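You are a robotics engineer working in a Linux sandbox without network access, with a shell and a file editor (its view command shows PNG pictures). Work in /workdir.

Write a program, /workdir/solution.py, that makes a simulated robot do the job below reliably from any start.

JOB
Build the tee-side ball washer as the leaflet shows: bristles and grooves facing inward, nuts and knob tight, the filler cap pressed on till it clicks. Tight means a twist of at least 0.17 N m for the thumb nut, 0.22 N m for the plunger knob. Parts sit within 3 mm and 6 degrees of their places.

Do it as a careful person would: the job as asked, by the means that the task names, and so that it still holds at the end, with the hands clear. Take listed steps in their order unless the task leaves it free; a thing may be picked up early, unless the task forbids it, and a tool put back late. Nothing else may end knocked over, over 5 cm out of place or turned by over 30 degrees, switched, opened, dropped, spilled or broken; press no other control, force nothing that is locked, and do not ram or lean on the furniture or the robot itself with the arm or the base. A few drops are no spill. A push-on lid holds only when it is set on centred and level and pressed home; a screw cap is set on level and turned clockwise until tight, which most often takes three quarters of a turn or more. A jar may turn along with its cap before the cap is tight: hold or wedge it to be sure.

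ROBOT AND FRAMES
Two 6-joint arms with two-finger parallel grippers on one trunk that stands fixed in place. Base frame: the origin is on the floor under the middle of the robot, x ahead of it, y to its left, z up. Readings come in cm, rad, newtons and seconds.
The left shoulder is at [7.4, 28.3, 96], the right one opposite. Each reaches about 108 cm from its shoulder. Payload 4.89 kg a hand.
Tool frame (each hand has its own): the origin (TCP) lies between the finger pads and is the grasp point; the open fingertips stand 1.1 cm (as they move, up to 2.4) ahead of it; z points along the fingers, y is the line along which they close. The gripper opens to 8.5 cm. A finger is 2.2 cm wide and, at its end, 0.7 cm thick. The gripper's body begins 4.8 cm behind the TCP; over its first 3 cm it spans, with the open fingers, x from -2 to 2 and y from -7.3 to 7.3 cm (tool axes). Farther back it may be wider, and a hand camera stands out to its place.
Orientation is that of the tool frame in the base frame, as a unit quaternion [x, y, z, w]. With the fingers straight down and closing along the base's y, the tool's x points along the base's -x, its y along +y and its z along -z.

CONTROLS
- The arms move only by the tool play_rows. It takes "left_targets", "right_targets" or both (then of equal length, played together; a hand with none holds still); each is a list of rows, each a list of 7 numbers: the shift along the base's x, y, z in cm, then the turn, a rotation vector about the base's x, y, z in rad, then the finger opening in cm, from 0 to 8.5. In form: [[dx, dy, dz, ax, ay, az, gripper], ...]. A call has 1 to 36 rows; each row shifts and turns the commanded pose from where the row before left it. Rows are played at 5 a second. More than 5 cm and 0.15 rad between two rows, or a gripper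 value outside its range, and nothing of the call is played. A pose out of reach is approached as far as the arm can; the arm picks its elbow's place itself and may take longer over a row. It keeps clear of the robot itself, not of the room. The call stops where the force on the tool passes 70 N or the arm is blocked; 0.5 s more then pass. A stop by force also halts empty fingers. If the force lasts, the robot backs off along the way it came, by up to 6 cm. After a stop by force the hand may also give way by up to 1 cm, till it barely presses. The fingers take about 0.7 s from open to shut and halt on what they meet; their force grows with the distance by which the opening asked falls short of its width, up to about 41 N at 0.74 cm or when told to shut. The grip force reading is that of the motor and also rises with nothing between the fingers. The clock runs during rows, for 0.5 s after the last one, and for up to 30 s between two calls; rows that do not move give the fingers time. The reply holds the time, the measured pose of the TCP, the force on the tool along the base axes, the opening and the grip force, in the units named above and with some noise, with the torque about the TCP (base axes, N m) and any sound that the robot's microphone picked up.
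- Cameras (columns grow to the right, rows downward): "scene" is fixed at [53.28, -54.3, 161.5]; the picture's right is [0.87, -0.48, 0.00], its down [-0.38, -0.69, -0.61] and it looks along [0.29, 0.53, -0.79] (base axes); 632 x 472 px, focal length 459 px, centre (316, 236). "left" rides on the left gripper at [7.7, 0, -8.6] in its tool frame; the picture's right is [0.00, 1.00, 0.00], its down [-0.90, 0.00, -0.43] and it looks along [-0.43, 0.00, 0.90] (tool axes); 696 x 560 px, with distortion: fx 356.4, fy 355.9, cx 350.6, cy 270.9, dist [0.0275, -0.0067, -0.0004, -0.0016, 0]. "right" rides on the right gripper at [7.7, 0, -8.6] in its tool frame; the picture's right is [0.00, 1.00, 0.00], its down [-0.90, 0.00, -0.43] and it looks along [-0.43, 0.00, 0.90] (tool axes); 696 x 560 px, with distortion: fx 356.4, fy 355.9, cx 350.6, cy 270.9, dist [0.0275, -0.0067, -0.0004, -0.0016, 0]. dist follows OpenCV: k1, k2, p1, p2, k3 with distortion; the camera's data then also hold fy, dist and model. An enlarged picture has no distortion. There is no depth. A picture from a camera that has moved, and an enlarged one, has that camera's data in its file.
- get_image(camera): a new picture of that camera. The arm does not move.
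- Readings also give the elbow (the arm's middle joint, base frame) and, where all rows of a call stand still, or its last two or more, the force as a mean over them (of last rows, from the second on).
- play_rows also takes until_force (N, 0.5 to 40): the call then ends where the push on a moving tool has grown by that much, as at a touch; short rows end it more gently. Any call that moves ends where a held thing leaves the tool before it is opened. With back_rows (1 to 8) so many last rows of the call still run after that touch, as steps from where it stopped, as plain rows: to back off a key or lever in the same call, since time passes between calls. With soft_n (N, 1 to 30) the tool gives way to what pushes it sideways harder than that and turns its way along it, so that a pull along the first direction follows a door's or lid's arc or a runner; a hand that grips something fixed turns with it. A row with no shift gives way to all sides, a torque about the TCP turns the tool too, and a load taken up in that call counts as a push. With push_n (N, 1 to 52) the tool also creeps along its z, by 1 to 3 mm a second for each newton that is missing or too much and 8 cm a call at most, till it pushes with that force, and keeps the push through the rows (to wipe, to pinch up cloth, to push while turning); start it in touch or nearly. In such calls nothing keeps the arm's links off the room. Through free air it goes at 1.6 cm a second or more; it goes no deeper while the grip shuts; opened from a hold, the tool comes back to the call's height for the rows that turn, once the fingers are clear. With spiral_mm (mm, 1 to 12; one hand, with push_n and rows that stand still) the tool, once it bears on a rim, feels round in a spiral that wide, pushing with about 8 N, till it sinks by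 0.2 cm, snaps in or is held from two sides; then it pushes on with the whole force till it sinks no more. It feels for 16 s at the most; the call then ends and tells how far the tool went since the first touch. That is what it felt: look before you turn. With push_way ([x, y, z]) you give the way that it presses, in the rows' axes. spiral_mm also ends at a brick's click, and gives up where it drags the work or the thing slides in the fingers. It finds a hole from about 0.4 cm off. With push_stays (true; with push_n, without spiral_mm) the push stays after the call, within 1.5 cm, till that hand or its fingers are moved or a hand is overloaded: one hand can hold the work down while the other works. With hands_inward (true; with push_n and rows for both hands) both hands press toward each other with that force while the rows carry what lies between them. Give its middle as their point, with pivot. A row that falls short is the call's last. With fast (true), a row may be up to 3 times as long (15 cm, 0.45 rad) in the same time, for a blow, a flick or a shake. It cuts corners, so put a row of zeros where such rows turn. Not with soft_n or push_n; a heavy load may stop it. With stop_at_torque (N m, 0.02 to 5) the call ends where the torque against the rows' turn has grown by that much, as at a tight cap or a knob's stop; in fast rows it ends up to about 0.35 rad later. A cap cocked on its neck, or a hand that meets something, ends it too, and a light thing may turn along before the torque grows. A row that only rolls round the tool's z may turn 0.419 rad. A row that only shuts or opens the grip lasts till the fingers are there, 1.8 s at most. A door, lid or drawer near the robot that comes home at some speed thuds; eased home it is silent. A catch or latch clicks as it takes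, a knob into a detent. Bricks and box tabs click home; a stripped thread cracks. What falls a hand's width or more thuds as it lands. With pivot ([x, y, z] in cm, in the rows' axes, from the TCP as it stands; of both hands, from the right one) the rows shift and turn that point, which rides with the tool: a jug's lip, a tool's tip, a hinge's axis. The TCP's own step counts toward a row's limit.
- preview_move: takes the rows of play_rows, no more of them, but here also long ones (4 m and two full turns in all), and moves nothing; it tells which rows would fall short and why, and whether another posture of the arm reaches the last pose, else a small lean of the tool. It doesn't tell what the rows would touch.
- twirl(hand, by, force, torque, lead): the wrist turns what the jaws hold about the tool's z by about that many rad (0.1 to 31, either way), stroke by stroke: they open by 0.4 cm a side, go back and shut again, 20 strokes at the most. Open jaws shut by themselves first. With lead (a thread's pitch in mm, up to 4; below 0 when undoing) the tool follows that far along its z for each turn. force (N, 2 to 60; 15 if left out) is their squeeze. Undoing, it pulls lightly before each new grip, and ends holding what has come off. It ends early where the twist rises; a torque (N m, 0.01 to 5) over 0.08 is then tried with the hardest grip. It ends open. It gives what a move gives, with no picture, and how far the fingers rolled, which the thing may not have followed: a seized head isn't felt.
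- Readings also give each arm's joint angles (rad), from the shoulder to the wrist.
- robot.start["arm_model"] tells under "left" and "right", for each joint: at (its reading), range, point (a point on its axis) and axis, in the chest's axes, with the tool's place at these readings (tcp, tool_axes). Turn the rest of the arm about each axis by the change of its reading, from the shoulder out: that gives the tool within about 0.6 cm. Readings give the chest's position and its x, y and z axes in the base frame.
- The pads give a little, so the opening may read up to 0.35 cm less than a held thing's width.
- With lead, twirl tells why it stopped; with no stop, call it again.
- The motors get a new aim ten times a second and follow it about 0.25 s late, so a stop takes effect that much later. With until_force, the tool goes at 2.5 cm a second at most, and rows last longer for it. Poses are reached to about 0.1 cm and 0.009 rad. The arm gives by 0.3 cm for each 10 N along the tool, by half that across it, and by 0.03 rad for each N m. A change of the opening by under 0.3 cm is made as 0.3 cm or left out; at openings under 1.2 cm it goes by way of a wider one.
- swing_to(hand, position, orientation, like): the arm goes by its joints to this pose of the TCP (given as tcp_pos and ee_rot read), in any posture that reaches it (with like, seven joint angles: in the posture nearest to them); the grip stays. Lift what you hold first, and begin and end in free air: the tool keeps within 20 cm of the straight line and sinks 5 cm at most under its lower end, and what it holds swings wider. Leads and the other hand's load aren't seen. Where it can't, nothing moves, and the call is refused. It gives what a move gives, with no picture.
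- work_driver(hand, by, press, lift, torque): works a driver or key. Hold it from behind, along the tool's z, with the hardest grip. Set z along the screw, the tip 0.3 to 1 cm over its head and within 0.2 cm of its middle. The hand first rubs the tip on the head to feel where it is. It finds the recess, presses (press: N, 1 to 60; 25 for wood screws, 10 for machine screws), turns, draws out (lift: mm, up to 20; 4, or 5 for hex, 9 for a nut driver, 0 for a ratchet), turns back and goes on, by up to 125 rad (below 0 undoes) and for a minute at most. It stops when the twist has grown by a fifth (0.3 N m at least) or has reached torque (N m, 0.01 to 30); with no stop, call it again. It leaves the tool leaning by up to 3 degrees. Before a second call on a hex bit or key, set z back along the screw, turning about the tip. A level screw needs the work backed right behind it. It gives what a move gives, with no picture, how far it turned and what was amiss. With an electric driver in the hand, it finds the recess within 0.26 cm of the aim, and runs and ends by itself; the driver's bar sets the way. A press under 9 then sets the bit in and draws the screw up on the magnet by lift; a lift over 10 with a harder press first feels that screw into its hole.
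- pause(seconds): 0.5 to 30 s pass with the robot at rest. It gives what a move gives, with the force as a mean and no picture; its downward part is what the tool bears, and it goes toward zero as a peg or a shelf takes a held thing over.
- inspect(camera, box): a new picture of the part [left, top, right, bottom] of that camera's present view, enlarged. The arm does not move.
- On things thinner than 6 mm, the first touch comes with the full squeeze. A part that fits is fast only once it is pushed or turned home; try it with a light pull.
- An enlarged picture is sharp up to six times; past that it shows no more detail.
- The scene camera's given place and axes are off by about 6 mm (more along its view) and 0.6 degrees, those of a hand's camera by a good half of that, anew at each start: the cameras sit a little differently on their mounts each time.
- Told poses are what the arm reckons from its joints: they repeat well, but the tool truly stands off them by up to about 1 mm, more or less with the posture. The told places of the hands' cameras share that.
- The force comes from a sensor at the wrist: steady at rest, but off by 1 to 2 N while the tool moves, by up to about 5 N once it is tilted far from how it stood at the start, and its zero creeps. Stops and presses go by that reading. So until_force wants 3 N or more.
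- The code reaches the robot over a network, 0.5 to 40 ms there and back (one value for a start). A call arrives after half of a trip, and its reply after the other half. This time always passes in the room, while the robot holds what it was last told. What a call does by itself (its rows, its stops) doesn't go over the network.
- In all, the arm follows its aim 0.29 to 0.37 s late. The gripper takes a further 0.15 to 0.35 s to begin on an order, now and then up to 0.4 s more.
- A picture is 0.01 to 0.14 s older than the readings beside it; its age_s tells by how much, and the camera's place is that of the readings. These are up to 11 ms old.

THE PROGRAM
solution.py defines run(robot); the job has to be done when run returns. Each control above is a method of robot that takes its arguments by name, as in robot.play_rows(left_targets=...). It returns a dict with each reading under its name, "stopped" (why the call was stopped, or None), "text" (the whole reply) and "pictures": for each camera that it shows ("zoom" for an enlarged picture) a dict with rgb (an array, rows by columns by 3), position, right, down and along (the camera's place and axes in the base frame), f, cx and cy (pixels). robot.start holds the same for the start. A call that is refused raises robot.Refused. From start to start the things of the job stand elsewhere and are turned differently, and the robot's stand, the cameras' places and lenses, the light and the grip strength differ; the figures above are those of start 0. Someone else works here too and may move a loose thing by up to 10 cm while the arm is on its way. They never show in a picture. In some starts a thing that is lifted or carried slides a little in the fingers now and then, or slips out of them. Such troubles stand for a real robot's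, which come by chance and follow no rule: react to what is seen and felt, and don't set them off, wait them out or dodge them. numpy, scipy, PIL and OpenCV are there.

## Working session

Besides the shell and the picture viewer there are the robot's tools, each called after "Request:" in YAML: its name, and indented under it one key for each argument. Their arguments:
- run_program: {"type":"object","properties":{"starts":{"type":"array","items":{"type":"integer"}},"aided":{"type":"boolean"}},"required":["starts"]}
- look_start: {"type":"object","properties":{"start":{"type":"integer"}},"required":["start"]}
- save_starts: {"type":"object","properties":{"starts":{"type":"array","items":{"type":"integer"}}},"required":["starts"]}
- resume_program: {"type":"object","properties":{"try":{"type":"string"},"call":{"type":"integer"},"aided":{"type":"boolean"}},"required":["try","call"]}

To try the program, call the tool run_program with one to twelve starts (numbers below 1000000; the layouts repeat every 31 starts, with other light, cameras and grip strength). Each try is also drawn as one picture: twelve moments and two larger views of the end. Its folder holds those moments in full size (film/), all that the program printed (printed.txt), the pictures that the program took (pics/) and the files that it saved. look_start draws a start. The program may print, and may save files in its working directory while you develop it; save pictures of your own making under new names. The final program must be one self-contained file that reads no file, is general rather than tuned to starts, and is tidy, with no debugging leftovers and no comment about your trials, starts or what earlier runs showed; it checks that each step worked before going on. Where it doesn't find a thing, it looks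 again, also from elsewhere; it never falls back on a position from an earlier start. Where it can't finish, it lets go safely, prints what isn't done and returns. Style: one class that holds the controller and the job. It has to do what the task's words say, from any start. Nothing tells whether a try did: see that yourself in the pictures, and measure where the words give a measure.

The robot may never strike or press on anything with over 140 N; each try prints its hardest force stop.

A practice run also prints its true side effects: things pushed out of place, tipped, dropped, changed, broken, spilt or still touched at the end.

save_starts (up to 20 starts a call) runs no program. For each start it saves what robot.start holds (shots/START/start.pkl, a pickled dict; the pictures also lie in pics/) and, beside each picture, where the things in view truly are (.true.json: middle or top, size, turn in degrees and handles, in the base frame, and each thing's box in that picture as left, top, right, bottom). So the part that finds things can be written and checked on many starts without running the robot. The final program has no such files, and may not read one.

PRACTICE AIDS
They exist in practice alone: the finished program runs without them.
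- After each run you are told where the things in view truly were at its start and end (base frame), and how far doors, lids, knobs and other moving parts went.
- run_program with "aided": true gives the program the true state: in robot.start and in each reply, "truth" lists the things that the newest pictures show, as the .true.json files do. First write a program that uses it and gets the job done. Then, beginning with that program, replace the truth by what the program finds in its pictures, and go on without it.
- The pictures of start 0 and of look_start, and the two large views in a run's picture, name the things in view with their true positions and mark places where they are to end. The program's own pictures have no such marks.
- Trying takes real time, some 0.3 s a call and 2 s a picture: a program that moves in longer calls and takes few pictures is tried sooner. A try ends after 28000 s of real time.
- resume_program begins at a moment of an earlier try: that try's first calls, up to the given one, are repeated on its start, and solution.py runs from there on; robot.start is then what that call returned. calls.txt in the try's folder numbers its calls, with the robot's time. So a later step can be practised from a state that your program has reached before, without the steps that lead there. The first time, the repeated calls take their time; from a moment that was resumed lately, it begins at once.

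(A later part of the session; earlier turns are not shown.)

```bash
cd /workdir && cat src/n_job.py
```

```text
    # ------------------------------------------------------------ taking and setting down

    def grip_holds(self, hand):
        return -0.6 < self.read(hand, 'opening') - hand.held.hold.width < 0.3

    def take(self, thing, pick):
        """Looks once more from just above a thing, grips it and lifts it."""
        hand, shape, name = pick.hand, MODELS[thing.kind], PARTS[thing.kind].name
        top = apply(thing.pose, shape.corners)[:, 2].max()
        back = np.clip(top - pick.tool[2, 3] + 3.5, 3.5, 6.0)
        self.failed.append(pick.tool)
        self.travel(hand, shifted(pick.tool, -back * pick.tool[:3, 2]), pick.opening)
        view = self.look(hand, apply(thing.pose, shape.middle), shape.radius + 1.0)
        seen = fit([view], thing.kind, thing.pose, (0.15, 0.15, 0.02, 0.015, 0.015, 0.04), FINE, self.others(thing))
        if seen.found < 0.55:
            raise RuntimeError(f'the {name} is not where it was')
        goal, thing.pose = seen.pose @ inverse(thing.pose) @ pick.tool, seen.pose
        near = shifted(goal, -1.0 * goal[:3, 2])
        self.move(hand, line(self.tool(hand), near, 0.5) + line(near, goal, 0.35) + [goal], until_force=7)
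        self.aim(hand, goal)
        self.move(hand, [], 0)
        thing.in_hand = thing.as_taken = gripped(thing.kind, inverse(self.tool(hand)) @ thing.pose, pick.hold)
        thing.hold, thing.state, hand.held = pick.hold, 'held', thing
        if not self.grip_holds(hand):
            self.let_go(hand, 'loose', pick.opening - pick.hold.width)
            raise RuntimeError(f'the fingers have no good hold of the {name}')
        self.move(hand, line(self.tool(hand), shifted(self.tool(hand), Z * pick.rise), 1.0))
        self.failed.pop()

    def aim(self, hand, goal, point=(0, 0, 0), within=0.055):
        """Brings a point of the tool frame to its place as closely as the arm can."""
        for _ in range(3):
            T = self.tool(hand)
            off = apply(goal, point) - apply(T, point)
            if np.linalg.norm(turn_between(T, goal)) > 0.012:
                self.move(hand, line(T, goal) + [goal])
            elif abs(off).max() > within:
                self.move(hand, [shifted(T, off)] * 2)
            else:
                break

    def measure_load(self, hand):
        """Finds how the held thing sits between the pads, where it may have slid down or tipped."""
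        thing, T = hand.held, self.tool(hand)
        shape, start = MODELS[thing.kind], T @ thing.as_taken
        view = self.look(hand, apply(start, shape.middle), shape.radius + 1.2)
        view.hidden.pop()
        pivot, firm = apply(start, thing.hold.at), (0.15, 0.1, 0.01, 0.005, 0.004 * shape.radius, 0.015)
        guesses = [(start, firm, FINE), (T @ thing.in_hand, firm, FINE)]
        for slide in np.arange(0, min(3.1, 0.5 + 0.5 * shape.radius), 0.3):
            for tip in (0, -0.2, 0.2):
                guesses.append((shifted(turned(start, T[:3, 1] * tip, pivot), -Z * slide),
                                (0.2, 0.1, 0.15, 0.005, 0.1 if tip or shape.radius < 5 else 0.03, 0.015),
                                (0.6, 0.4) + FINE if tip else FINE))
        results = [fit([view], thing.kind, *guess, self.others(), T[:3, :3], pivot) for guess in guesses]
        most = max(result.count for result in results)

        def merit(result):
            aside = np.linalg.norm((apply(result.pose, shape.middle) - apply(start, shape.middle))[:2])
            tipped_by = np.linalg.norm(turn_between(start, result.pose))
            return (result.found * min(1, result.count / (0.6 * most + 0.1)) - 3 * result.gap
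                    - 0.5 * min(aside, 0.4) - 0.5 * min(tipped_by, 0.1) + 0.08 * (result is results[0]))

        best = max(results, key=merit)
        if best.found < 0.45 or not self.grip_holds(hand):
            raise RuntimeError(f'the {PARTS[thing.kind].name} does not sit well in the hand')
        thing.in_hand = inverse(T) @ best.pose

    def let_go(self, hand, state, margin, back=3.0):
        """Opens the fingers a little and draws them off the thing."""
        thing, T = hand.held, self.tool(hand)
        thing.pose, thing.state, hand.held = T @ thing.in_hand, state, None
        self.play(hand, [], thing.hold.width + margin)
        self.move(hand, line(self.tool(hand), shifted(self.tool(hand), -back * T[:3, 2]), 1.0))

    def free_spots(self, thing, keep_free=None):
        """Clear places on the bench within easy reach, each with a cost, the best first."""
        radius, taken = np.hypot(*np.sort(MODELS[thing.kind].half)[1:]), np.zeros(CELLS, bool)
        taken[tuple(place_cell(self.cloud([thing])).T)] = True
        if keep_free is not None:
            taken |= keep_free
        room, inside = (CELL * cv2.distanceTransform(mask.astype(np.uint8), cv2.DIST_L2, 5)
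                        for mask in (~taken, self.bench.top))
        cells = np.argwhere((room > radius + 1.2) & (inside > radius + 3))
        cells = cells[(cells % 8 == 0).all(1)]
        places, where = cell_place(cells), tuple(cells.T)
        cost = 0.4 * (radius + 5 - room[where]).clip(0) + 0.3 * (radius + 7 - inside[where]).clip(0)
        cost += 0.3 * (radius + 17 - np.linalg.norm(places - self.tub.pose[:2, 3], axis=1)).clip(0)
        cost += 0.06 * np.linalg.norm(places - thing.pose[:2, 3], axis=1)
        far = [np.linalg.norm(self.tub.pose[:2, 3] - hand.base[:2]) for hand in self.hands]
        workers = [hand for hand, distance in zip(self.hands, far) if distance <= max(81, min(far))]
        cost += np.min([np.linalg.norm(places - hand.base[:2], axis=1) - 85 for hand in workers], 0).clip(0)
        spots = []
        for k in np.argsort(cost):
            if len(spots) < 40 and all(np.linalg.norm(places[k] - place) > 4 for place, _ in spots):
                spots.append((places[k], cost[k]))
        return spots

    def set_down(self, hand, keep_free=None):
        """Sets the held thing down on a clear place, upright if the grip allows it."""
        thing = hand.held
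        thing.pose = self.tool(hand) @ thing.in_hand
        way = parking(hand, thing.kind, thing.in_hand, thing.hold, thing.pose, self.free_spots(thing, keep_free),
                      self.cloud())
        if way is None:
            raise RuntimeError(f'there is no place to set the {PARTS[thing.kind].name} down')
        goal = shifted(way.rest, Z * way.lift) @ inverse(thing.in_hand)
        self.travel(hand, shifted(goal, Z * 3.0))
        with suppress(RuntimeError):
            self.measure_load(hand)
        height = apply(self.tool(hand) @ thing.in_hand, MODELS[thing.kind].corners)[:, 2].min() - BENCH
        self.sink(hand, min(3.0, height), 3, 0.15)
        self.let_go(hand, 'loose', 1.2, 4.0)
        thing.pose = way.rest

    def bring_near(self, thing, keep_free=None):
        """Moves a thing to where it is easier to take, and turns it nearer to upright."""
        spots, rest = self.free_spots(thing, keep_free), self.cloud([thing])
        pick = picks(self.hands, thing, self.cloud(), rest, self.failed, lambda hand, in_hand, grasp, budget:
                     parking(hand, thing.kind, in_hand, grasp.hold, thing.pose, spots, rest, budget))
        if pick is None:
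            return self.drag(thing)
        self.take(thing, pick)
        self.measure_load(pick.hand)
        self.set_down(pick.hand, keep_free)

    def drag(self, thing):
        """Draws a thing that no grip can get at into the open."""
        plan = dragging(self.hands, thing, self.cloud([thing]), morph(self.bench.top, cv2.MORPH_ERODE, 14.0))
        if plan is None or thing.state == 'racked':
            raise RuntimeError(f'neither hand can take the {PARTS[thing.kind].name}')
        hand, back = plan.hand, -4 * plan.tool[:3, 2]
        self.travel(hand, shifted(plan.tool, back), 0)
        self.move(hand, line(self.tool(hand), shifted(plan.tool, Z * 0.6), 0.5), until_force=7)
        self.sink(hand, 0.9, 4)
        start = self.tool(hand)
        self.play(hand, line(start, shifted(start, plan.way), 0.4), push_n=7, push_way=[0, 0, -1])
        thing.pose, thing.state = shifted(thing.pose, (self.tool(hand) - start)[:3, 3] * (1, 1, 0)), 'astray'
        self.move(hand, line(self.tool(hand), shifted(self.tool(hand), back + Z), 1.0))

    # ------------------------------------------------------------ the tub

    def best_stand(self):
        """The best place for the tub within the arms' reach, and the loose things in its way."""
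        here, best = self.tub.pose[:2, 3], None
        loose = [thing for thing in self.things if thing.state in ('loose', 'astray')]
        fixed = tuple(place_cell(self.cloud([self.tub, *loose])).T)
        cells = [tuple(place_cell(apply(thing.pose, MODELS[thing.kind].cloud)).T) for thing in loose]
        top = morph(self.bench.top, cv2.MORPH_ERODE, 3.0)
        for place in [here, *(np.array((x, y)) for x in np.arange(66, 88, 1.5) for y in np.arange(-12, 28, 1.5))]:
            far = [max(0.0, np.linalg.norm(place - hand.base[:2]) - 80) for hand in self.hands]
            cost = 3 * far[0] + min(1.5 * far[1], 7.0)
            if place is not here:
                cost += 2.5 + 0.08 * np.linalg.norm(place - here)
            if (far[0] > 1 and place is not here) or (best and cost > best.cost):
                continue
            in_way = []
            if place is not here:
                swept = footprint(self.tub.pose, place, 1.5)
                if swept[fixed].any() or (swept & ~top).any():
                    continue
                swept = footprint(self.tub.pose, place, 3.5)
                in_way = [thing for thing, where in zip(loose, cells) if swept[where].any()]
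                cost += 1.5 * len(in_way) + swept[fixed].any()
            if best is None or cost < best.cost:
                best = Record(place=place, in_way=in_way, cost=cost)
        return best

    def carry_tub(self, place):
        """Pinches a wall of the tub and carries it low over the bench."""
        hand, T, way = self.left, self.tub.pose, np.r_[place - self.tub.pose[:2, 3], 0]
        cloud, boxes, options = self.cloud([self.tub]), gripper_boxes(4.6), []
        for side in (1, -1):
            for lean in (0, -10, 10, -20, 20, -28, 28):
                for facing in (1, -1):
                    z = pose(turn=Y * np.radians(lean))[:3, :3] @ -Z
                    G = T @ frame(np.array([0, side * 3.93, FLANGE - 0.8]) - 0.3 * z, z, facing * Y)
                    poses = [G, shifted(G, way), shifted(G, 2.5 * Z), shifted(G, -5 * G[:3, 2])]
                    if all(reaches(hand, P, 0.3) and clearance(hand, P, boxes, cloud)[0] > 1 for P in poses):
                        options.append((abs(lean) / 5 - side * T[:3, 1] @ unit(way) + abs(roll_of(hand, G)) / 4, G))
        if not options:
            raise RuntimeError('the tub is out of reach')
        G = min(options, key=lambda option: option[0])[1]
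        self.travel(hand, shifted(G, -7 * G[:3, 2]), 4.6)
        self.examine(hand)
        G = self.tub.pose @ inverse(T) @ G
        self.move(hand, line(self.tool(hand), G, 0.5), until_force=8)
        self.move(hand, [], 0)
        start, lifted, over = (shifted(self.tool(hand), shift) for shift in (0 * Z, 2.5 * Z, way + 2.5 * Z))
        stopped = self.play(hand, line(start, lifted, 0.4)) or self.play(hand, line(lifted, over, 0.5), until_force=15)
        self.sink(hand, (self.tool(hand) - start)[2, 3], 13, 0.2)
        self.set_tub(shifted(self.tub.pose, (self.tool(hand)[:3, 3] - G[:3, 3]) * (1, 1, 0)))
        self.play(hand, [], 4.6)
        self.move(hand, line(self.tool(hand), shifted(self.tool(hand), -6 * G[:3, 2]), 1.0))
        self.calibrate(hand)
        if stopped:
            raise RuntimeError('the tub did not come along freely')

    def fitted(self, kind):
        return next((thing for thing in self.things if thing.kind == kind and thing.state == 'fitted'), None)

    def examine(self, hand):
        """A picture of the washer's top; its place is brought up to date from the tub or, later, the cover."""
        view = self.look(hand, apply(self.tub.pose, Z * FLANGE), 10.0)
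        lead = self.fitted('cover') if self.covered else self.tub
        seen = fit([view], lead.kind, lead.pose, (0.3, 0.3, 0.04, 0.002, 0.002, 0.03), (0.4,) + FINE,
                   self.others(lead))
        if seen.found < 0.55:
            raise RuntimeError('the tub is not where it was')
        T = seen.pose @ inverse(lead.pose) @ self.tub.pose
        top = apply(T, Z * (FLANGE + 2 * self.covered))
        self.set_tub(level(top[0], top[1], BENCH, yaw_of(T)))
        return view

    def bring_tub_near(self):
        for _ in range(8):
            stand = self.best_stand()
            if np.linalg.norm(stand.place - self.tub.pose[:2, 3]) < 1.0:
                return
            if stand.in_way:
                thing = stand.in_way[0]
                if self.locate(thing):
                    self.bring_near(thing, footprint(self.tub.pose, stand.place, 6.0))
                else:
                    self.forget(thing)
                    self.take_stock(self.wide_views())
            else:
                self.carry_tub(stand.place)

    # ------------------------------------------------------------ fitting

    def fetch(self, kind, seat):
        """Takes a part in a grip with which it can be put on its seat; tells with which hand."""
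        for _ in range(6):
            thing = self.find(kind)
            if thing.state == 'fitted':
                raise RuntimeError(f'the {PARTS[kind].name} is on a seat already')
            rest = self.cloud([thing])
            pick = picks(self.hands, thing, self.cloud(), rest, self.failed, lambda hand, in_hand, grasp, budget:
                         None if PARTS[kind].round and grasp.aside else
                         placing(hand, kind, in_hand, grasp.hold, self.tub.pose @ seat, rest, budget))
            if pick:
                self.take(thing, pick)
                return pick.hand
            self.bring_near(thing)
        raise RuntimeError(f'no grip is found for the {PARTS[kind].name}')

    def seated(self, view, thing):
        """The pose of a part that is down on its seat, where it has some play; None if it doesn't show."""
        seen = fit([view], thing.kind, self.tub.pose @ thing.seat, (0.1, 0.1, 1e-3, 1e-4, 1e-4, 0.05), FINE,
                   self.others(thing))
        return seen.pose if seen.found > 0.6 else None

    def seat_in(self, view, kind, seat):
        """Where a seat truly is, given the play of the part that carries it."""
        T, base = self.tub.pose @ seat, self.fitted(PARTS[kind].base)
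        seen = None if base is None else self.seated(view, base)
        if seen is not None:
            carried = seen @ inverse(base.seat) @ seat
            T = shifted(T, (carried - T)[:3, 3].clip(-0.2, 0.2) * (1, 1, 0))
        return T

    def line_up(self, hand, seat):
        """Brings the held part over its seat; tells its pose when seated and the height at which to let go."""
        thing, part = hand.held, PARTS[hand.held.kind]
        rise = part.entry - seat[2, 3]

        def plan(T):
            way = placing(hand, thing.kind, thing.in_hand, thing.hold, T, self.cloud())
            if way is None:
                raise RuntimeError(f'the {part.name} cannot be put in as it is held')
            return way

        self.measure_load(hand)
        hover = shifted(plan(self.tub.pose @ seat).seat, Z * (rise + 2.5)) @ inverse(thing.in_hand)
        aside = apply(thing.in_hand, MODELS[thing.kind].corners)[:, 0].max() * (part.lean < 50)
        top = max(0.0, self.height() - part.entry - 1.0)
        self.travel(hand, drawn_in(hand, shifted(hover, Z * top - aside * unit(hover[:3, 0] * (1, 1, 0)))))
        self.measure_load(hand)
        way = plan(self.seat_in(self.examine(hand), thing.kind, seat))
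        thing.seat = seat
        self.go(hand, shifted(way.seat, Z * (rise + 2.2)) @ inverse(thing.in_hand))
        return way

    def height(self):
        """The height of the washer as it stands."""
        return max(apply(thing.pose, MODELS[thing.kind].corners)[:, 2].max() for thing in self.things
                   if thing.state == 'fitted' or thing is self.tub) - BENCH

    def lower(self, hand, to, force, step=0.1):
        """Moves a hand to a pose below it unless it meets a force; tells whether it met one."""
        stopped = self.play(hand, line(self.tool(hand), to, step), until_force=force)
        if hand.held and not self.grip_holds(hand):
            raise RuntimeError(f'the {PARTS[hand.held.kind].name} has left the hand')
        return bool(stopped)

    def sink(self, hand, depth, force, step=0.1):
        return self.lower(hand, shifted(self.tool(hand), -Z * depth), force, step)

    def slip_on(self, hand, way, tries):
        """Lowers the held part into its slot or on to its stud, trying around the aim; tells whether it went."""
        thing, part = hand.held, PARTS[hand.held.kind]
        rim = shifted(way.seat, Z * (part.entry - thing.seat[2, 3])) @ inverse(thing.in_hand)
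        foot = apply(thing.in_hand, 2 * MODELS[thing.kind].middle * (way.seat[2, 2] < 0))
        early = self.lower(hand, shifted(rim, Z * 0.5), 5, 0.3)
        above = (self.tool(hand) - rim)[2, 3] + 0.7 if early else 0.5
        offsets = sorted(((x + y / 2, y * 0.87) for x in range(-3, 4) for y in range(-3, 4)),
                         key=lambda offset: np.hypot(*offset))
        for offset in offsets[:tries]:
            self.move(hand, [shifted(self.tool(hand), Z * (above - (self.tool(hand) - rim)[2, 3]))])
            self.aim(hand, shifted(rim, way.seat[:3, :2] @ offset * 0.1 + Z * above), foot)
            self.sink(hand, above + part.bite + 0.4, 5)
            height = (self.tool(hand) - rim)[2, 3]
            if height < -part.bite:
                return True
            above = max(above, height + 0.55)
        self.move(hand, line(self.tool(hand), shifted(self.tool(hand), Z * 2.5), 1.0))
        return False

    def put_on(self, kind, seat):
        """Fetches a part, unless a hand has it already, and lets it down on its seat."""
        hand = next((hand for hand in self.hands if hand.held), None) or self.fetch(kind, seat)
        thing = hand.held
        for tries in (13, 31):
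            way = self.line_up(hand, seat)
            if self.slip_on(hand, way, tries):
                break
            thing.seat = None
        else:
            raise RuntimeError(f'the {PARTS[kind].name} does not go on')
        depth = (self.tool(hand) - shifted(way.seat, Z * way.height) @ inverse(thing.in_hand))[2, 3]
        self.sink(hand, depth, *((10, 0.5) if depth > 3 else (5, 0.15)))
        self.let_go(hand, 'fitted', 0.7)
        thing.pose, thing.doubted = self.tub.pose @ seat, False
        return thing

    # ------------------------------------------------------------ driving home

    def stand_over(self, at, opening):
        """Takes a hand to a little above a place on the washer, fingers down; tells which hand."""
        cloud, boxes = self.cloud(), gripper_boxes(opening)
        for hand in sorted(self.hands, key=lambda hand: np.linalg.norm(self.tool(hand)[:3, 3] - at)):
            roll = np.clip(roll_of(hand, self.tool(hand)), -2.8, 2.8)
            for rise in np.arange(4.5, 12):
                T = rolled(hand, at + Z * rise, -Z, roll)
                if reaches(hand, T) and min(clearance(hand, T, boxes, cloud)) > 1.2:
                    self.travel(hand, T, opening)
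                    return hand
        raise RuntimeError('the washer is out of reach')

    def gauge(self, hand, thing):
        """Measures a part that was put on; tells how far its highest side stands above its seat."""
        part = PARTS[thing.kind]
        view = self.examine(hand)
        seat = self.seat_in(view, thing.kind, thing.seat)
        others = self.others(thing)
        spread = (0.04, 0.04, 0.5, *[0.002 if part.round or part.lean > 50 else 0.03] * 2, 0.05)
        best = None
        for height in np.arange(0, part.entry - thing.seat[2, 3] + 0.2, 0.4):
            seen = fit([view], thing.kind, shifted(seat, Z * height), spread, FINE, others)
            if best is None or seen.evidence > best.evidence:
                best = seen
            if best.found > 0.85:
                break
        if best.found < 0.55 or (best.found < 0.9 and colour_share(view, thing.kind, best.pose, others) < 0.08):
            if thing.doubted:
                self.lose(thing)
            thing.doubted = True
            raise RuntimeError(f'the {part.name} is not on its seat')
        height = max(((best.pose - seat) @ (x, y, 0, 1))[2] for x, y in part.presses)
        down = self.seated(view, thing) if height < 0.25 else None
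        thing.pose = best.pose if down is None else down
        return height

    def top_of(self, thing):
        return apply(thing.pose, Z * 2 * MODELS[thing.kind].middle[2])

    def press(self, thing, force):
        """Presses on the highest side of a part with the shut fingers."""
        points = [apply(thing.pose, (x, y, 0)) for x, y in PARTS[thing.kind].presses]
        at, own = max(points, key=lambda point: point[2]), apply(thing.pose, MODELS[thing.kind].cloud)
        at[2] = own[np.linalg.norm((own - at)[:, :2], axis=1) < 0.8, 2].max()
        hand = self.stand_over(at, 0)
        start, cloud, boxes = self.tool(hand), self.cloud([thing]), gripper_boxes(0)
        poses = [rolled(hand, at + Z * (fingertip(0) + 0.6), -Z, roll) for roll in np.linspace(-2.8, 2.8, 15)]
        goal = max(poses, key=lambda T: clearance(hand, shifted(T, -Z), boxes, cloud, 0.8)[0]
                   - 0.02 * abs(roll_of(hand, T) - roll_of(hand, start)))
        self.go(hand, shifted(goal, Z * (start - goal)[2, 3]))
        self.move(hand, line(self.tool(hand), goal, 0.5), until_force=8)
        self.aim(hand, goal)
        self.sink(hand, thing.pose[2, 3] - BENCH - thing.seat[2, 3] + 1.0 + 0.04 * force, force)
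        self.move(hand, line(self.tool(hand), shifted(self.tool(hand), Z * 3), 1.0))

    def press_home(self, thing):
        """Sees to it that a part is down on its seat; the cap has to click."""
        cap, clicks = thing.kind == 'cap', self.clicks
        for tried, force in enumerate((28, 40, 40, None) if cap else (10, 20, 20, None)):
            height = self.gauge(self.stand_over(self.top_of(thing), 5.0), thing)
            if height < (0.3 if tried else 0.22) and (not cap or self.clicks > clicks or force is None):
                return
            if force:
                self.press(thing, force)
        thing.state = 'astray'
        raise RuntimeError(f'the {PARTS[thing.kind].name} does not go home')

    def screw_down(self, thing):
        """Turns a nut or the knob down its thread till it is tight."""
        part, hold = PARTS[thing.kind], PARTS[thing.kind].grips[0]
        hand, tight = self.stand_over(self.top_of(thing), hold.width + 1.4), 0
        for _ in range(8):
            height = self.gauge(hand, thing)
            if tight and height < (0.2 if tight == 1 else 0.35):
                return
            at = apply(thing.pose, hold.at) + Z * (fingertip(hold.width) - hold.depth + 0.15)
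            goal = rolled(hand, at, -Z, roll_of(hand, self.tool(hand)))
            self.move(hand, line(self.tool(hand), goal, 0.4) + [goal], until_force=7)
            self.aim(hand, goal)
            self.reading = self.robot.twirl(hand=hand.name, by=15.0, force=15, torque=part.torque,
                                            lead=10 * part.pitch)
            tight = tight + 1 if 'torque asked' in str(self.reading['stopped']) else 0
            self.move(hand, line(self.tool(hand), shifted(self.tool(hand), Z * 2.0), 1.0), hold.width + 1.4)
        raise RuntimeError(f'the {part.name} does not come tight')

    def fit_part(self, kind, seat):
        thing = next((thing for thing in self.things if thing.state == 'fitted' and thing.seat is seat), None)
        thing = thing or self.put_on(kind, seat)
        if PARTS[kind].pitch:
            self.screw_down(thing)
        else:
            self.press_home(thing)
        self.covered |= kind == 'cover'
```

```bash
cd /workdir && cat src/m_core.py src/o_run.py
```

```text
class Washer:
    """The controller and the job."""

    def __init__(self, robot):
        self.robot = robot
        self.mishaps = (RuntimeError, ValueError, cv2.error, robot.Refused)
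        self.reading = robot.start
        chest = pose(robot.start['chest position'], np.array(robot.start['chest axes'], float).T)
        self.hands = []
        for name, side in (('left', 1), ('right', -1)):
            lens = robot.start['pictures'][name]
            self.hands.append(Record(
                name=name, side=side, base=apply(chest, robot.start['arm_model'][name]['point'][0]),
                wall=NEAREST_WALL, opening=WIDE, held=None, mount=Record(error=np.eye(4), bench=None), f=lens['f'],
                centre=np.array([lens['cx'], lens['cy']]), size=np.array(np.shape(lens['rgb'])[1::-1])))
        self.left, self.right = self.hands
        self.things = []                        # each with a kind, a pose and a state
        self.tub = self.block = None
        self.bench = Record(top=np.ones(CELLS, bool), cloud=np.zeros((0, 3)))
        self.lost = []                          # things that are to be sought near where they were last
        self.misses = []                        # places where a close look found nothing
        self.failed = []                        # tool poses of grasps that went wrong
        self.surveys = self.clicks = 0
        self.covered = False

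    # ------------------------------------------------------------ moving

    def read(self, hand, what):
        return np.array(self.reading[f'{hand.name}_{what}'], float)

    def tool(self, hand):
        return pose(self.read(hand, 'tcp_pos'), Rotation.from_quat(self.read(hand, 'ee_rot')).as_matrix())

    def rows(self, hand, poses):
        poses = [self.tool(hand), *poses]
        return [[*map(float, b[:3, 3] - a[:3, 3]), *map(float, turn_between(a, b)), float(hand.opening)]
                for a, b in zip(poses, poses[1:])]

    def send(self, rows, **options):
        """Plays the rows of one or both hands; tells why they stopped, or None."""
        count = max(map(len, rows.values()))
        rows = {f'{name}_targets': r + [[0] * 6 + r[-1][6:]] * (count - len(r)) for name, r in rows.items()}
        for first in range(0, count, 36):
            self.reading = self.robot.play_rows(**{k: r[first:first + 36] for k, r in rows.items()}, **options)
            self.clicks += any(sound in str(self.reading.get('heard')) for sound in ('snap', 'click'))
            if self.reading['stopped']:
                return self.reading['stopped']
        return None

    def play(self, hand, poses, opening=None, **options):
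        if opening is not None:
            hand.opening = float(np.clip(opening, 0, WIDE))
        return self.send({hand.name: self.rows(hand, poses or [self.tool(hand)])}, **options)

    def move(self, hand, poses, opening=None, **options):
        """Plays a move that has to run to its end."""
        stopped = self.play(hand, poses, opening, **options)
        if stopped:
            raise RuntimeError(stopped)

    def cloud(self, without=()):
        """Points on everything that stands on the bench."""
        return np.concatenate([self.bench.cloud] + [apply(thing.pose, MODELS[thing.kind].cloud)
                                                    for thing in self.others(*without)])

    def others(self, *without):
        return [thing for thing in self.things if thing.state != 'held' and not any(thing is w for w in without)]

    def room(self, hand, T, boxes, cloud):
        """The room that the hand and its load have at a pose."""
        room = min(clearance(hand, T, boxes, cloud))
        if hand.held:
            room = min(room, load_clearance(hand.held.kind, T @ hand.held.in_hand, cloud))
        return room

    def route(self, hand, goal, opening):
        """Poses that lead to a goal over everything that stands in the way."""
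        start, cloud = self.tool(hand), self.cloud()
        boxes = gripper_boxes(hand.held.hold.width) if hand.held else gripper_boxes(opening, hand.opening)

        def room(T):
            return self.room(hand, T, boxes, cloud)

        def way_out(T):
            """The nearest pose behind T, along the tool, from which the hand can rise."""
            least = min(1.0, room(T) - 0.15)
            behind = (shifted(T, -back * T[:3, 2]) for back in range(0, 14, 2))
            return next((B for B in behind if all(room(shifted(B, Z * h)) >= least for h in range(1, 19, 2))), T)

        def free(T, ample):
            wanted = min([ample] + [there - 0.15 + 0.25 * np.linalg.norm(T[:2, 3] - at) for at, there in ends])
            return reaches(hand, T, spare) and room(T) >= wanted

        spare = next((spare for spare in np.arange(-0.7, -15, -1) if reaches(hand, start, spare + 0.2)), -0.7)
        out, into = way_out(start), way_out(goal)
        ends = [(T[:2, 3], room(T)) for T in (start, out, into, goal)]
        for ample in (2.2, 1.0, 0.3):
            for height in [0, *np.arange(min(out[2, 3], into[2, 3]) + 3, 124, 3.0)]:
                raised = [drawn_in(hand, shifted(T, Z * (height - T[2, 3]))) for T in (out, into) if T[2, 3] < height]
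                corners = [start, out, *raised, into, goal]
                legs = list(zip(corners, corners[1:]))
                if all(free(T, ample) for a, b in legs for T in glide(hand, a, b, 2.0, 0.12)[:-1]):
                    return [T for a, b in legs for T in glide(hand, a, b)]
        raise RuntimeError(f'the {hand.name} hand has no free way')

    def free_fingers(self, hand, opening):
        """Raises a hand till its fingers have room to go to an opening."""
        T, boxes, cloud = self.tool(hand), gripper_boxes(hand.opening, opening), self.cloud()
        if abs(opening - hand.opening) > 0.2:
            rise = next((r for r in range(12) if clearance(hand, shifted(T, Z * r), boxes, cloud)[0] > 0.7), 0)
            if rise:
                self.move(hand, line(T, shifted(T, Z * rise), 1.5))

    def travel(self, hand, goal, opening=None):
        """Takes a hand to a pose, once the other one is out of its way."""
        other = self.right if hand is self.left else self.left
        if self.tool(other)[1, 3] * other.side < 44 or self.tool(other)[0, 3] > 56:
            self.park(other)
        self.go(hand, goal, opening)

    def go(self, hand, goal, opening=None):
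        opening = hand.opening if opening is None or hand.held else opening
        self.free_fingers(hand, opening)
        self.move(hand, self.route(hand, goal, opening) + [goal], opening)
        if np.linalg.norm(self.tool(hand)[:3, 3] - goal[:3, 3]) > 1.0:
            raise RuntimeError(f'the {hand.name} hand fell short')

    def park(self, hand):
        roll = np.clip(roll_of(hand, self.tool(hand)), -2.0, 2.0)
        self.go(hand, rolled(hand, np.array([46.0, 47.0 * hand.side, 108.0]), -Z, roll))

    # ------------------------------------------------------------ looking

    def look(self, hand, at=None, radius=None):
        """A picture without distortion: of the whole view, or enlarged around a place."""
        T, half = self.tool(hand), hand.size / 2
        middle = half
        if at is not None:
            q = apply(inverse(T @ CAMERA), at)
            half = half * np.clip(hand.f * radius * np.linalg.norm(q) / max(q[2], 1) ** 2 / half[1], 1 / 6, 1)
            middle = np.clip(q[:2] / max(q[2], 1) * hand.f + hand.centre, half, hand.size - half)
        box = [int(round(v)) for v in (*(middle - half), *(middle + half))]
        view = make_view(self.robot.inspect(camera=hand.name, box=box)['pictures']['zoom'], hand.mount)
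        fingers = gripper_boxes(float(self.read(hand, 'opening'))).corners[5:]
        view.hidden = [([convex(corners) for corners in fingers], T, 0.06)]
        if hand.held:
            view.hidden.append((MODELS[hand.held.kind].solids, T @ hand.held.in_hand, 0.06))
        return view

    def viewpoint(self, hand, at, distance, unlike=(), roll=None, slant=0.0, without=()):
        """A tool pose from which the camera sees a place, from another side than the given eyes."""
        now, cloud, boxes = self.tool(hand), self.cloud(), gripper_boxes(WIDE)
        wish, keen = (roll_of(hand, now), 0.8) if roll is None else (roll, 5.0)
        outward = unit((at - hand.base) * (1, 1, 0))
        options = []
        for lean in np.radians((0, 16, 32, 46, 58, -16)):
            z = unit(outward * np.sin(lean) - Z * np.cos(lean) + slant * np.cross(Z, outward))
            for turn in (np.clip(wish, -2.8, 2.8), *np.linspace(-2.8, 2.8, 9)):
                R = rolled(hand, at - z * 10, z, turn)[:3, :3]
                for aside in (0, -0.38, 0.38):
                    ray = R @ unit(np.array([-0.25, aside, 1]))
                    for far in (1, 1.35, 1.8):
                        T = pose(at - ray * distance * far - R @ CAMERA[:3, 3], R)
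                        alike = sum(max(0, 36 - angle(ray, at - eye)) / 4 for eye in unlike)
                        options.append(((angle(ray, -Z) / 25) ** 2 + keen * abs(turn - wish) + alike + 4 * (far - 1)
                                        + abs(lean) + np.linalg.norm(T[:3, 3] - now[:3, 3]) / 40, T))
        bodies = [(MODELS[o.kind].solids, o.pose, 0.8) for o in self.others(*without) if o.state != 'loose']
        usable = []
        for _, T in sorted(options, key=lambda option: option[0]):
            if reaches(hand, T, 1.0) and T[2, 3] > BENCH + 8 and self.room(hand, T, boxes, cloud) > 2.2:
                if not screened(at[None] + Z, (T @ CAMERA)[:3, 3], bodies)[0]:
                    return T
                usable.append(T)
        if not usable:
            raise RuntimeError(f'the {hand.name} camera cannot get near enough')
        return usable[0]

    def close_views(self, hand, at, radius, count=2, without=()):
        views = []
        for _ in range(count):
            eyes = [view.told[:3, 3] for view in views]
            self.travel(hand, self.viewpoint(hand, at, 17 + 0.7 * radius, eyes, without=without), WIDE)
            views.append(self.look(hand, at, radius))
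        return views

    def wide_views(self):
        """Four pictures of the whole bench; each further survey takes them from elsewhere."""
        x, slant, shift = ((69, 0.05, 0), (66, 0.12, -6), (73, 0.0, 3))[self.surveys % 3]
        self.surveys += 1
        views = []
        for places in ((44, -16), (15, -45)):
            rows = {}
            for hand, y in zip(self.hands, places):
                goal = frame((x, y + shift, 121), (slant, 0, -1), Y)
                opening = hand.opening if hand.held else WIDE
                self.free_fingers(hand, opening)
                way, hand.opening = self.route(hand, goal, opening), opening
                rows[hand.name] = self.rows(hand, way + [goal])
            self.send(rows)
            views += [self.look(hand) for hand in self.hands]
        for k, hand in enumerate(self.hands):
            hand.mount.bench = np.mean([bench_colour(view) for view in views[k::2]], 0)
        return views

    def add(self, kind, T, state):
        self.things.append(Record(kind=kind, pose=T, state=state, seat=None, doubted=False))
        return self.things[-1]

    def forget(self, thing):
        self.things = [other for other in self.things if other is not thing]

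    def lose(self, thing):
        self.forget(thing)
        self.lost.append(thing)

    def standing(self, views, kind, others=(), least=0.4):
        """The pose of the tub or the brush block, which stand level on the bench; None if it isn't seen."""
        shape, starts = MODELS[kind], []
        turns = [level(0, 0, 0, degrees) for degrees in range(0, 360 // len(PARTS[kind].twins), 5)]
        for _, T in sightings(views, kind, self.bench.top, others)[:2]:
            starts += silhouette_search(views, kind, apply(T, shape.middle), 4.0, turns, [BENCH + shape.middle[2]],
                                        others)
        chosen = []
        for _, T in sorted(starts, key=lambda start: -start[0]):
            if len(chosen) < 4 and all(apart(kind, T, other) > 18 or np.linalg.norm(T[:3, 3] - other[:3, 3]) > 3
                                       for other in chosen):
                chosen.append(T)
        results = [fit(views, kind, T @ pose(turn=twin), ON_BENCH, (1.0, 0.8, 0.6, 0.4, 0.3, 0.2), others)
                   for T in chosen for twin in PARTS[kind].twins]
        best = max(results, key=lambda result: result.evidence, default=None)
        return best.pose if best and best.found > least else None

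    @staticmethod
    def carry(stand, riders, T):
        for thing in riders:
            thing.pose = T @ inverse(stand.pose) @ thing.pose
        stand.pose = T

    def set_tub(self, T):
        self.carry(self.tub, [thing for thing in self.things if thing.state == 'fitted'], T)

    def calibrate(self, hand):
        """Finds how the hand's camera truly sits, from views of the tub all round."""
        at, views = apply(self.tub.pose, (0, 0, FLANGE + 0.5)), []
        for distance, roll, slant in ((21, -2.4, 0), (30, -1.2, 0.5), (21, 0, -0.5), (30, 1.2, 0.5), (21, 2.4, 0)):
            eyes = [view.told[:3, 3] for view in views[-1:]]
            self.travel(hand, self.viewpoint(hand, at, distance, eyes, roll, slant * hand.side, [self.tub]), WIDE)
            views.append(self.look(hand, at, 9.5))
        start, results = self.standing(views, 'tub', self.others(self.tub), 0), []
        for twin in () if start is None else PARTS['tub'].twins:
            hand.mount.error, before = hand.mount.error.copy(), hand.mount.error
            results.append(fit(views, 'tub', start @ pose(turn=twin), ON_BENCH, COARSE + FINE + FINE[-1:],
                               self.others(self.tub), mount=hand.mount))
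            results[-1].error, hand.mount.error = hand.mount.error, before
        best = max(results, key=lambda result: result.found, default=None)
        if best is None or best.found < 0.6:
            raise RuntimeError('the tub does not show clearly')
        hand.mount.error = best.error
        self.set_tub(best.pose)

    def see_bench(self, views):
        self.bench = surroundings(views, self.others())
        self.left.wall = self.bench.wall

    def take_stock(self, views):
        """Finds the loose parts in the wide views."""
        self.things = [thing for thing in self.things if thing.state != 'loose']
        self.see_bench(views)
        area = morph(self.bench.top, cv2.MORPH_ERODE, 1.0)
        for kind in ('cover', 'gasket', 'paddle', 'strip', 'rail', 'knob', 'bumper', 'cap', 'nut'):
            wanted = self.missing(kind)
            if wanted <= 0:
                continue
            ranked, others = [], self.others()
            for score, T in sightings(views, kind, area, others)[:wanted + 2]:
                result = recognise(views, kind, T, 0.8, others, ('flat',))
                at = apply(T, MODELS[kind].middle)
                score -= 0.2 * sum(k == kind and np.linalg.norm((at - p)[:2]) < 1.5 for k, p in self.misses)
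                ranked.append((score + 0.5 * result.overlap, result.pose) if result else (score, T))
            for score, T in sorted(ranked, key=lambda item: -item[0])[:wanted]:
                if score > 0.25:
                    self.add(kind, T, 'loose')

    def nearer_hand(self, at):
        return min(self.hands, key=lambda hand: np.linalg.norm((at - hand.base)[:2]) - 6 * (hand is self.right))

    def locate(self, thing):
        """Measures a loose thing from near by; tells whether it is there."""
        shape, others = MODELS[thing.kind], self.others(thing)
        at = apply(thing.pose, shape.middle)
        if thing.state == 'astray':
            homes = [stand.pose @ T for stand, places in ((self.block, RACKED), (self.tub, STEPS))
                     for kind, T in places if kind == thing.kind]
            views = self.close_views(self.nearer_hand(at), at, 1.2 * shape.radius + 3, 3, [thing])
            result = recognise(views, thing.kind, thing.pose, 1.5 + 0.2 * shape.radius, others,
                               ('flat', 'leaning', 'tumbled'),
                               [T for T in homes if np.linalg.norm((T[:3, 3] - at)[:2]) < 3])
        else:
            views = self.close_views(self.nearer_hand(at), at, shape.radius + 2.5, 2, [thing])
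            result = recognise(views, thing.kind, thing.pose, 1.6, others, ('flat', 'leaning'), [thing.pose])
        if result is None or any(other.kind == thing.kind and other.state in ('fitted', 'racked') and np.linalg.norm(
                apply(other.pose, shape.middle) - apply(result.pose, shape.middle)) < 1.0 for other in others):
            return False
        thing.pose = settled(thing.kind, result.pose)
        return True

    def hunt(self, kind, place):
        """Seeks a thing that may lie anyhow, and on anything, around a place; None if it isn't there."""
        at, others = np.r_[place[:2], BENCH + 4], self.others()
        views = self.close_views(self.nearer_hand(at), at, 22, 3)
        seats = [seat for k, seat in STEPS if k == kind and not any(thing.seat is seat for thing in others)]
        points = [apply(self.tub.pose @ seat, MODELS[kind].middle) for seat in seats
                  if np.median([colour_share(view, kind, self.tub.pose @ seat, others) for view in views]) > 0.6]
        for point in (glimpses(views, kind, at, morph(self.bench.top, cv2.MORPH_DILATE, 8.0), others)[:2] + points):
            thing = self.add(kind, pose(point - MODELS[kind].middle), 'astray')
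            if self.locate(thing):
                for seat in seats:
                    off = inverse(self.tub.pose @ seat) @ thing.pose
                    if np.hypot(*off[:2, 3]) < 0.4 and any(angle(T[:3, 2], Z) < 6 and T[0, 0] > 0.9
                                                           for T in forms(kind, off)):
                        thing.state, thing.seat = 'fitted', seat
                return thing
            self.forget(thing)
        return None

    def missing(self, kind):
        """How many things of a kind are not accounted for."""
        return sum(k == kind for k, _ in STEPS) - sum(thing.kind == kind for thing in self.things)

    def find(self, kind):
        """A thing of this kind that is still to be fitted, with its pose measured."""
        for places in ((), [self.tub.pose[:3, 3]], [self.block.pose[:3, 3]], ()):
            for thing in [t for state in ('astray', 'racked', 'loose') for t in self.things
                          if t.kind == kind and t.state == state]:
                if thing.state == 'racked' or self.locate(thing):
                    return thing
                self.misses.append((kind, apply(thing.pose, MODELS[kind].middle)))
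                self.forget(thing)
                places = [self.misses[-1][1], *places]
            for place in places:
                thing = self.hunt(kind, place)
                if thing:
                    return thing
            self.take_stock(self.wide_views())
        raise RuntimeError(f'the {PARTS[kind].name} is not to be seen')

    def get_bearings(self):
        """Finds the tub and the brush block, sets the cameras right and finds the other parts."""
        for _ in range(3):
            views = self.wide_views()
            tub = self.standing(views, 'tub')
            rack = None if tub is None else self.standing(views, 'rack', [Record(kind='tub', pose=tub)])
            if rack is not None:
                break
        else:
            raise RuntimeError('the tub or the brush block is not to be seen')
        self.things = []
        self.tub = self.add('tub', tub, 'standing')
        self.block = block = self.add('rack', rack, 'standing')
        self.see_bench(views)
        for hand in self.hands[::-1]:
            self.calibrate(hand)
        at = apply(rack, (0, 0, 9))
        close = self.close_views(self.nearer_hand(at), at, 14, without=[block])
        starts = [rack, self.standing(views, 'rack', [self.tub]), self.standing(close, 'rack', [self.tub])]
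        seen = max((fit(close, 'rack', T, ON_BENCH, (0.8, 0.6, 0.4, 0.3, 0.2, 0.12), [self.tub])
                    for T in starts if T is not None), key=lambda result: result.evidence)
        if seen.found < 0.55:
            raise RuntimeError('the brush block does not show clearly')
        block.kind, block.pose = 'block', seen.pose
        for kind, T in RACKED:
            self.add(kind, seen.pose @ T, 'racked')
        self.take_stock(views)

    # ------------------------------------------------------------ mishaps

    def back_off(self, hand):
        """Takes a hand up and away from whatever it is at; what it has lost is to be sought anew."""
        thing = hand.held
        self.play(hand, [])
        if thing and self.read(hand, 'opening') < 0.3:
            hand.held = None
            if thing.seat is None:
                thing.pose = self.tool(hand) @ thing.in_hand
                self.lose(thing)
            else:
                thing.pose, thing.state = self.tub.pose @ thing.seat, 'fitted'
        T = self.tool(hand)
        if hand.held:
            low = apply(T @ thing.in_hand, MODELS[thing.kind].corners)[:, 2].min()
            rise = 2.0 if thing.seat is None else max(0.0, BENCH + self.height() + 2.0 - low)
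            self.play(hand, line(T, shifted(T, Z * rise), 0.5), until_force=20)
            thing.seat = None
        elif self.room(hand, T, gripper_boxes(WIDE), self.cloud()) < 2.2:
            if self.read(hand, 'opening') > hand.opening + 0.2:
                self.play(hand, [], self.read(hand, 'opening') + 0.8)
            self.play(hand, line(T, shifted(T, -4 * T[:3, 2]), 0.5), until_force=15)

    def follow(self, views, stand):
        """Brings the place of the tub or of the brush block up to date, with what stands in it."""
        riders = [thing for thing in self.things if thing.state == ('fitted' if stand is self.tub else 'racked')]
        seen = fit(views, stand.kind, stand.pose, ON_BENCH, (0.4, 0.3, 0.2), self.others(stand))
        if seen.found < 0.5 or np.linalg.norm((seen.pose - stand.pose)[:3, 3]) > 0.5:
            T = self.standing(views, stand.kind, [t for t in self.others(stand, *riders) if t.state != 'loose'], 0.3)
            if T is not None:
                self.carry(stand, riders, min((T, T @ level(0, 0, 0, 180)),
                                              key=lambda T: np.linalg.norm(turn_between(stand.pose, T))))
        elif stand is self.block and not riders:
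            return
        at = apply(stand.pose, Z * 2 * MODELS[stand.kind].middle[2])
        close = self.close_views(self.nearer_hand(at), at, 13, without=[stand, *riders])
        seen = fit(close, stand.kind, stand.pose, ON_BENCH, (1.0, 0.7, 0.5, 0.35) + FINE, self.others(stand))
        if seen.found > 0.45:
            self.carry(stand, riders, seen.pose)

    def recover(self, keep):
        """Frees the hands after a mishap, save of a part to be kept, and looks at everything anew."""
        for hand in self.hands:
            self.back_off(hand)
        if self.block is None or self.block.kind == 'rack':
            return
        views = self.wide_views()
        self.follow(views, self.tub)
        self.follow(views, self.block)
        self.lost = [thing for thing in self.lost if self.missing(thing.kind) > 0
                     and not self.hunt(thing.kind, apply(thing.pose, MODELS[thing.kind].middle))]
        self.take_stock(views)
        for hand in self.hands:
            if hand.held and hand.held.kind != keep:
                self.set_down(hand)

    def persist(self, step, kind=None, *arguments):
        """Does a step, and does it again after a mishap."""
        trouble = None
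        for attempt in range(8):
            try:
                if trouble:
                    self.recover(kind if attempt % 2 else None)
                return step(kind, *arguments) if kind else step()
            except self.mishaps as error:
                trouble = error
                print(f'Trouble: {error}')
        raise RuntimeError(trouble)

    # ------------------------------------------------------------ the job

    def build(self):
        done = 0
        try:
            self.persist(self.get_bearings)
            self.persist(self.bring_tub_near)
            for kind, seat in STEPS:
                self.persist(self.fit_part, kind, seat)
                done += 1
            print('The ball washer is built.')
        except RuntimeError as error:
            print(f'Giving up: {error}. Not done: ' + ', '.join(PARTS[kind].name for kind, _ in STEPS[done:]) + '.')
        for hand in self.hands:
            self.withdraw(hand)

    def withdraw(self, hand):
        """Leaves a hand empty and clear of the work."""
        for step in (self.back_off, lambda hand: hand.held and self.set_down(hand), self.park):
            try:
                step(hand)
            except self.mishaps as error:
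                print(f'Trouble: {error}')


def run(robot):
    Washer(robot).build()
```

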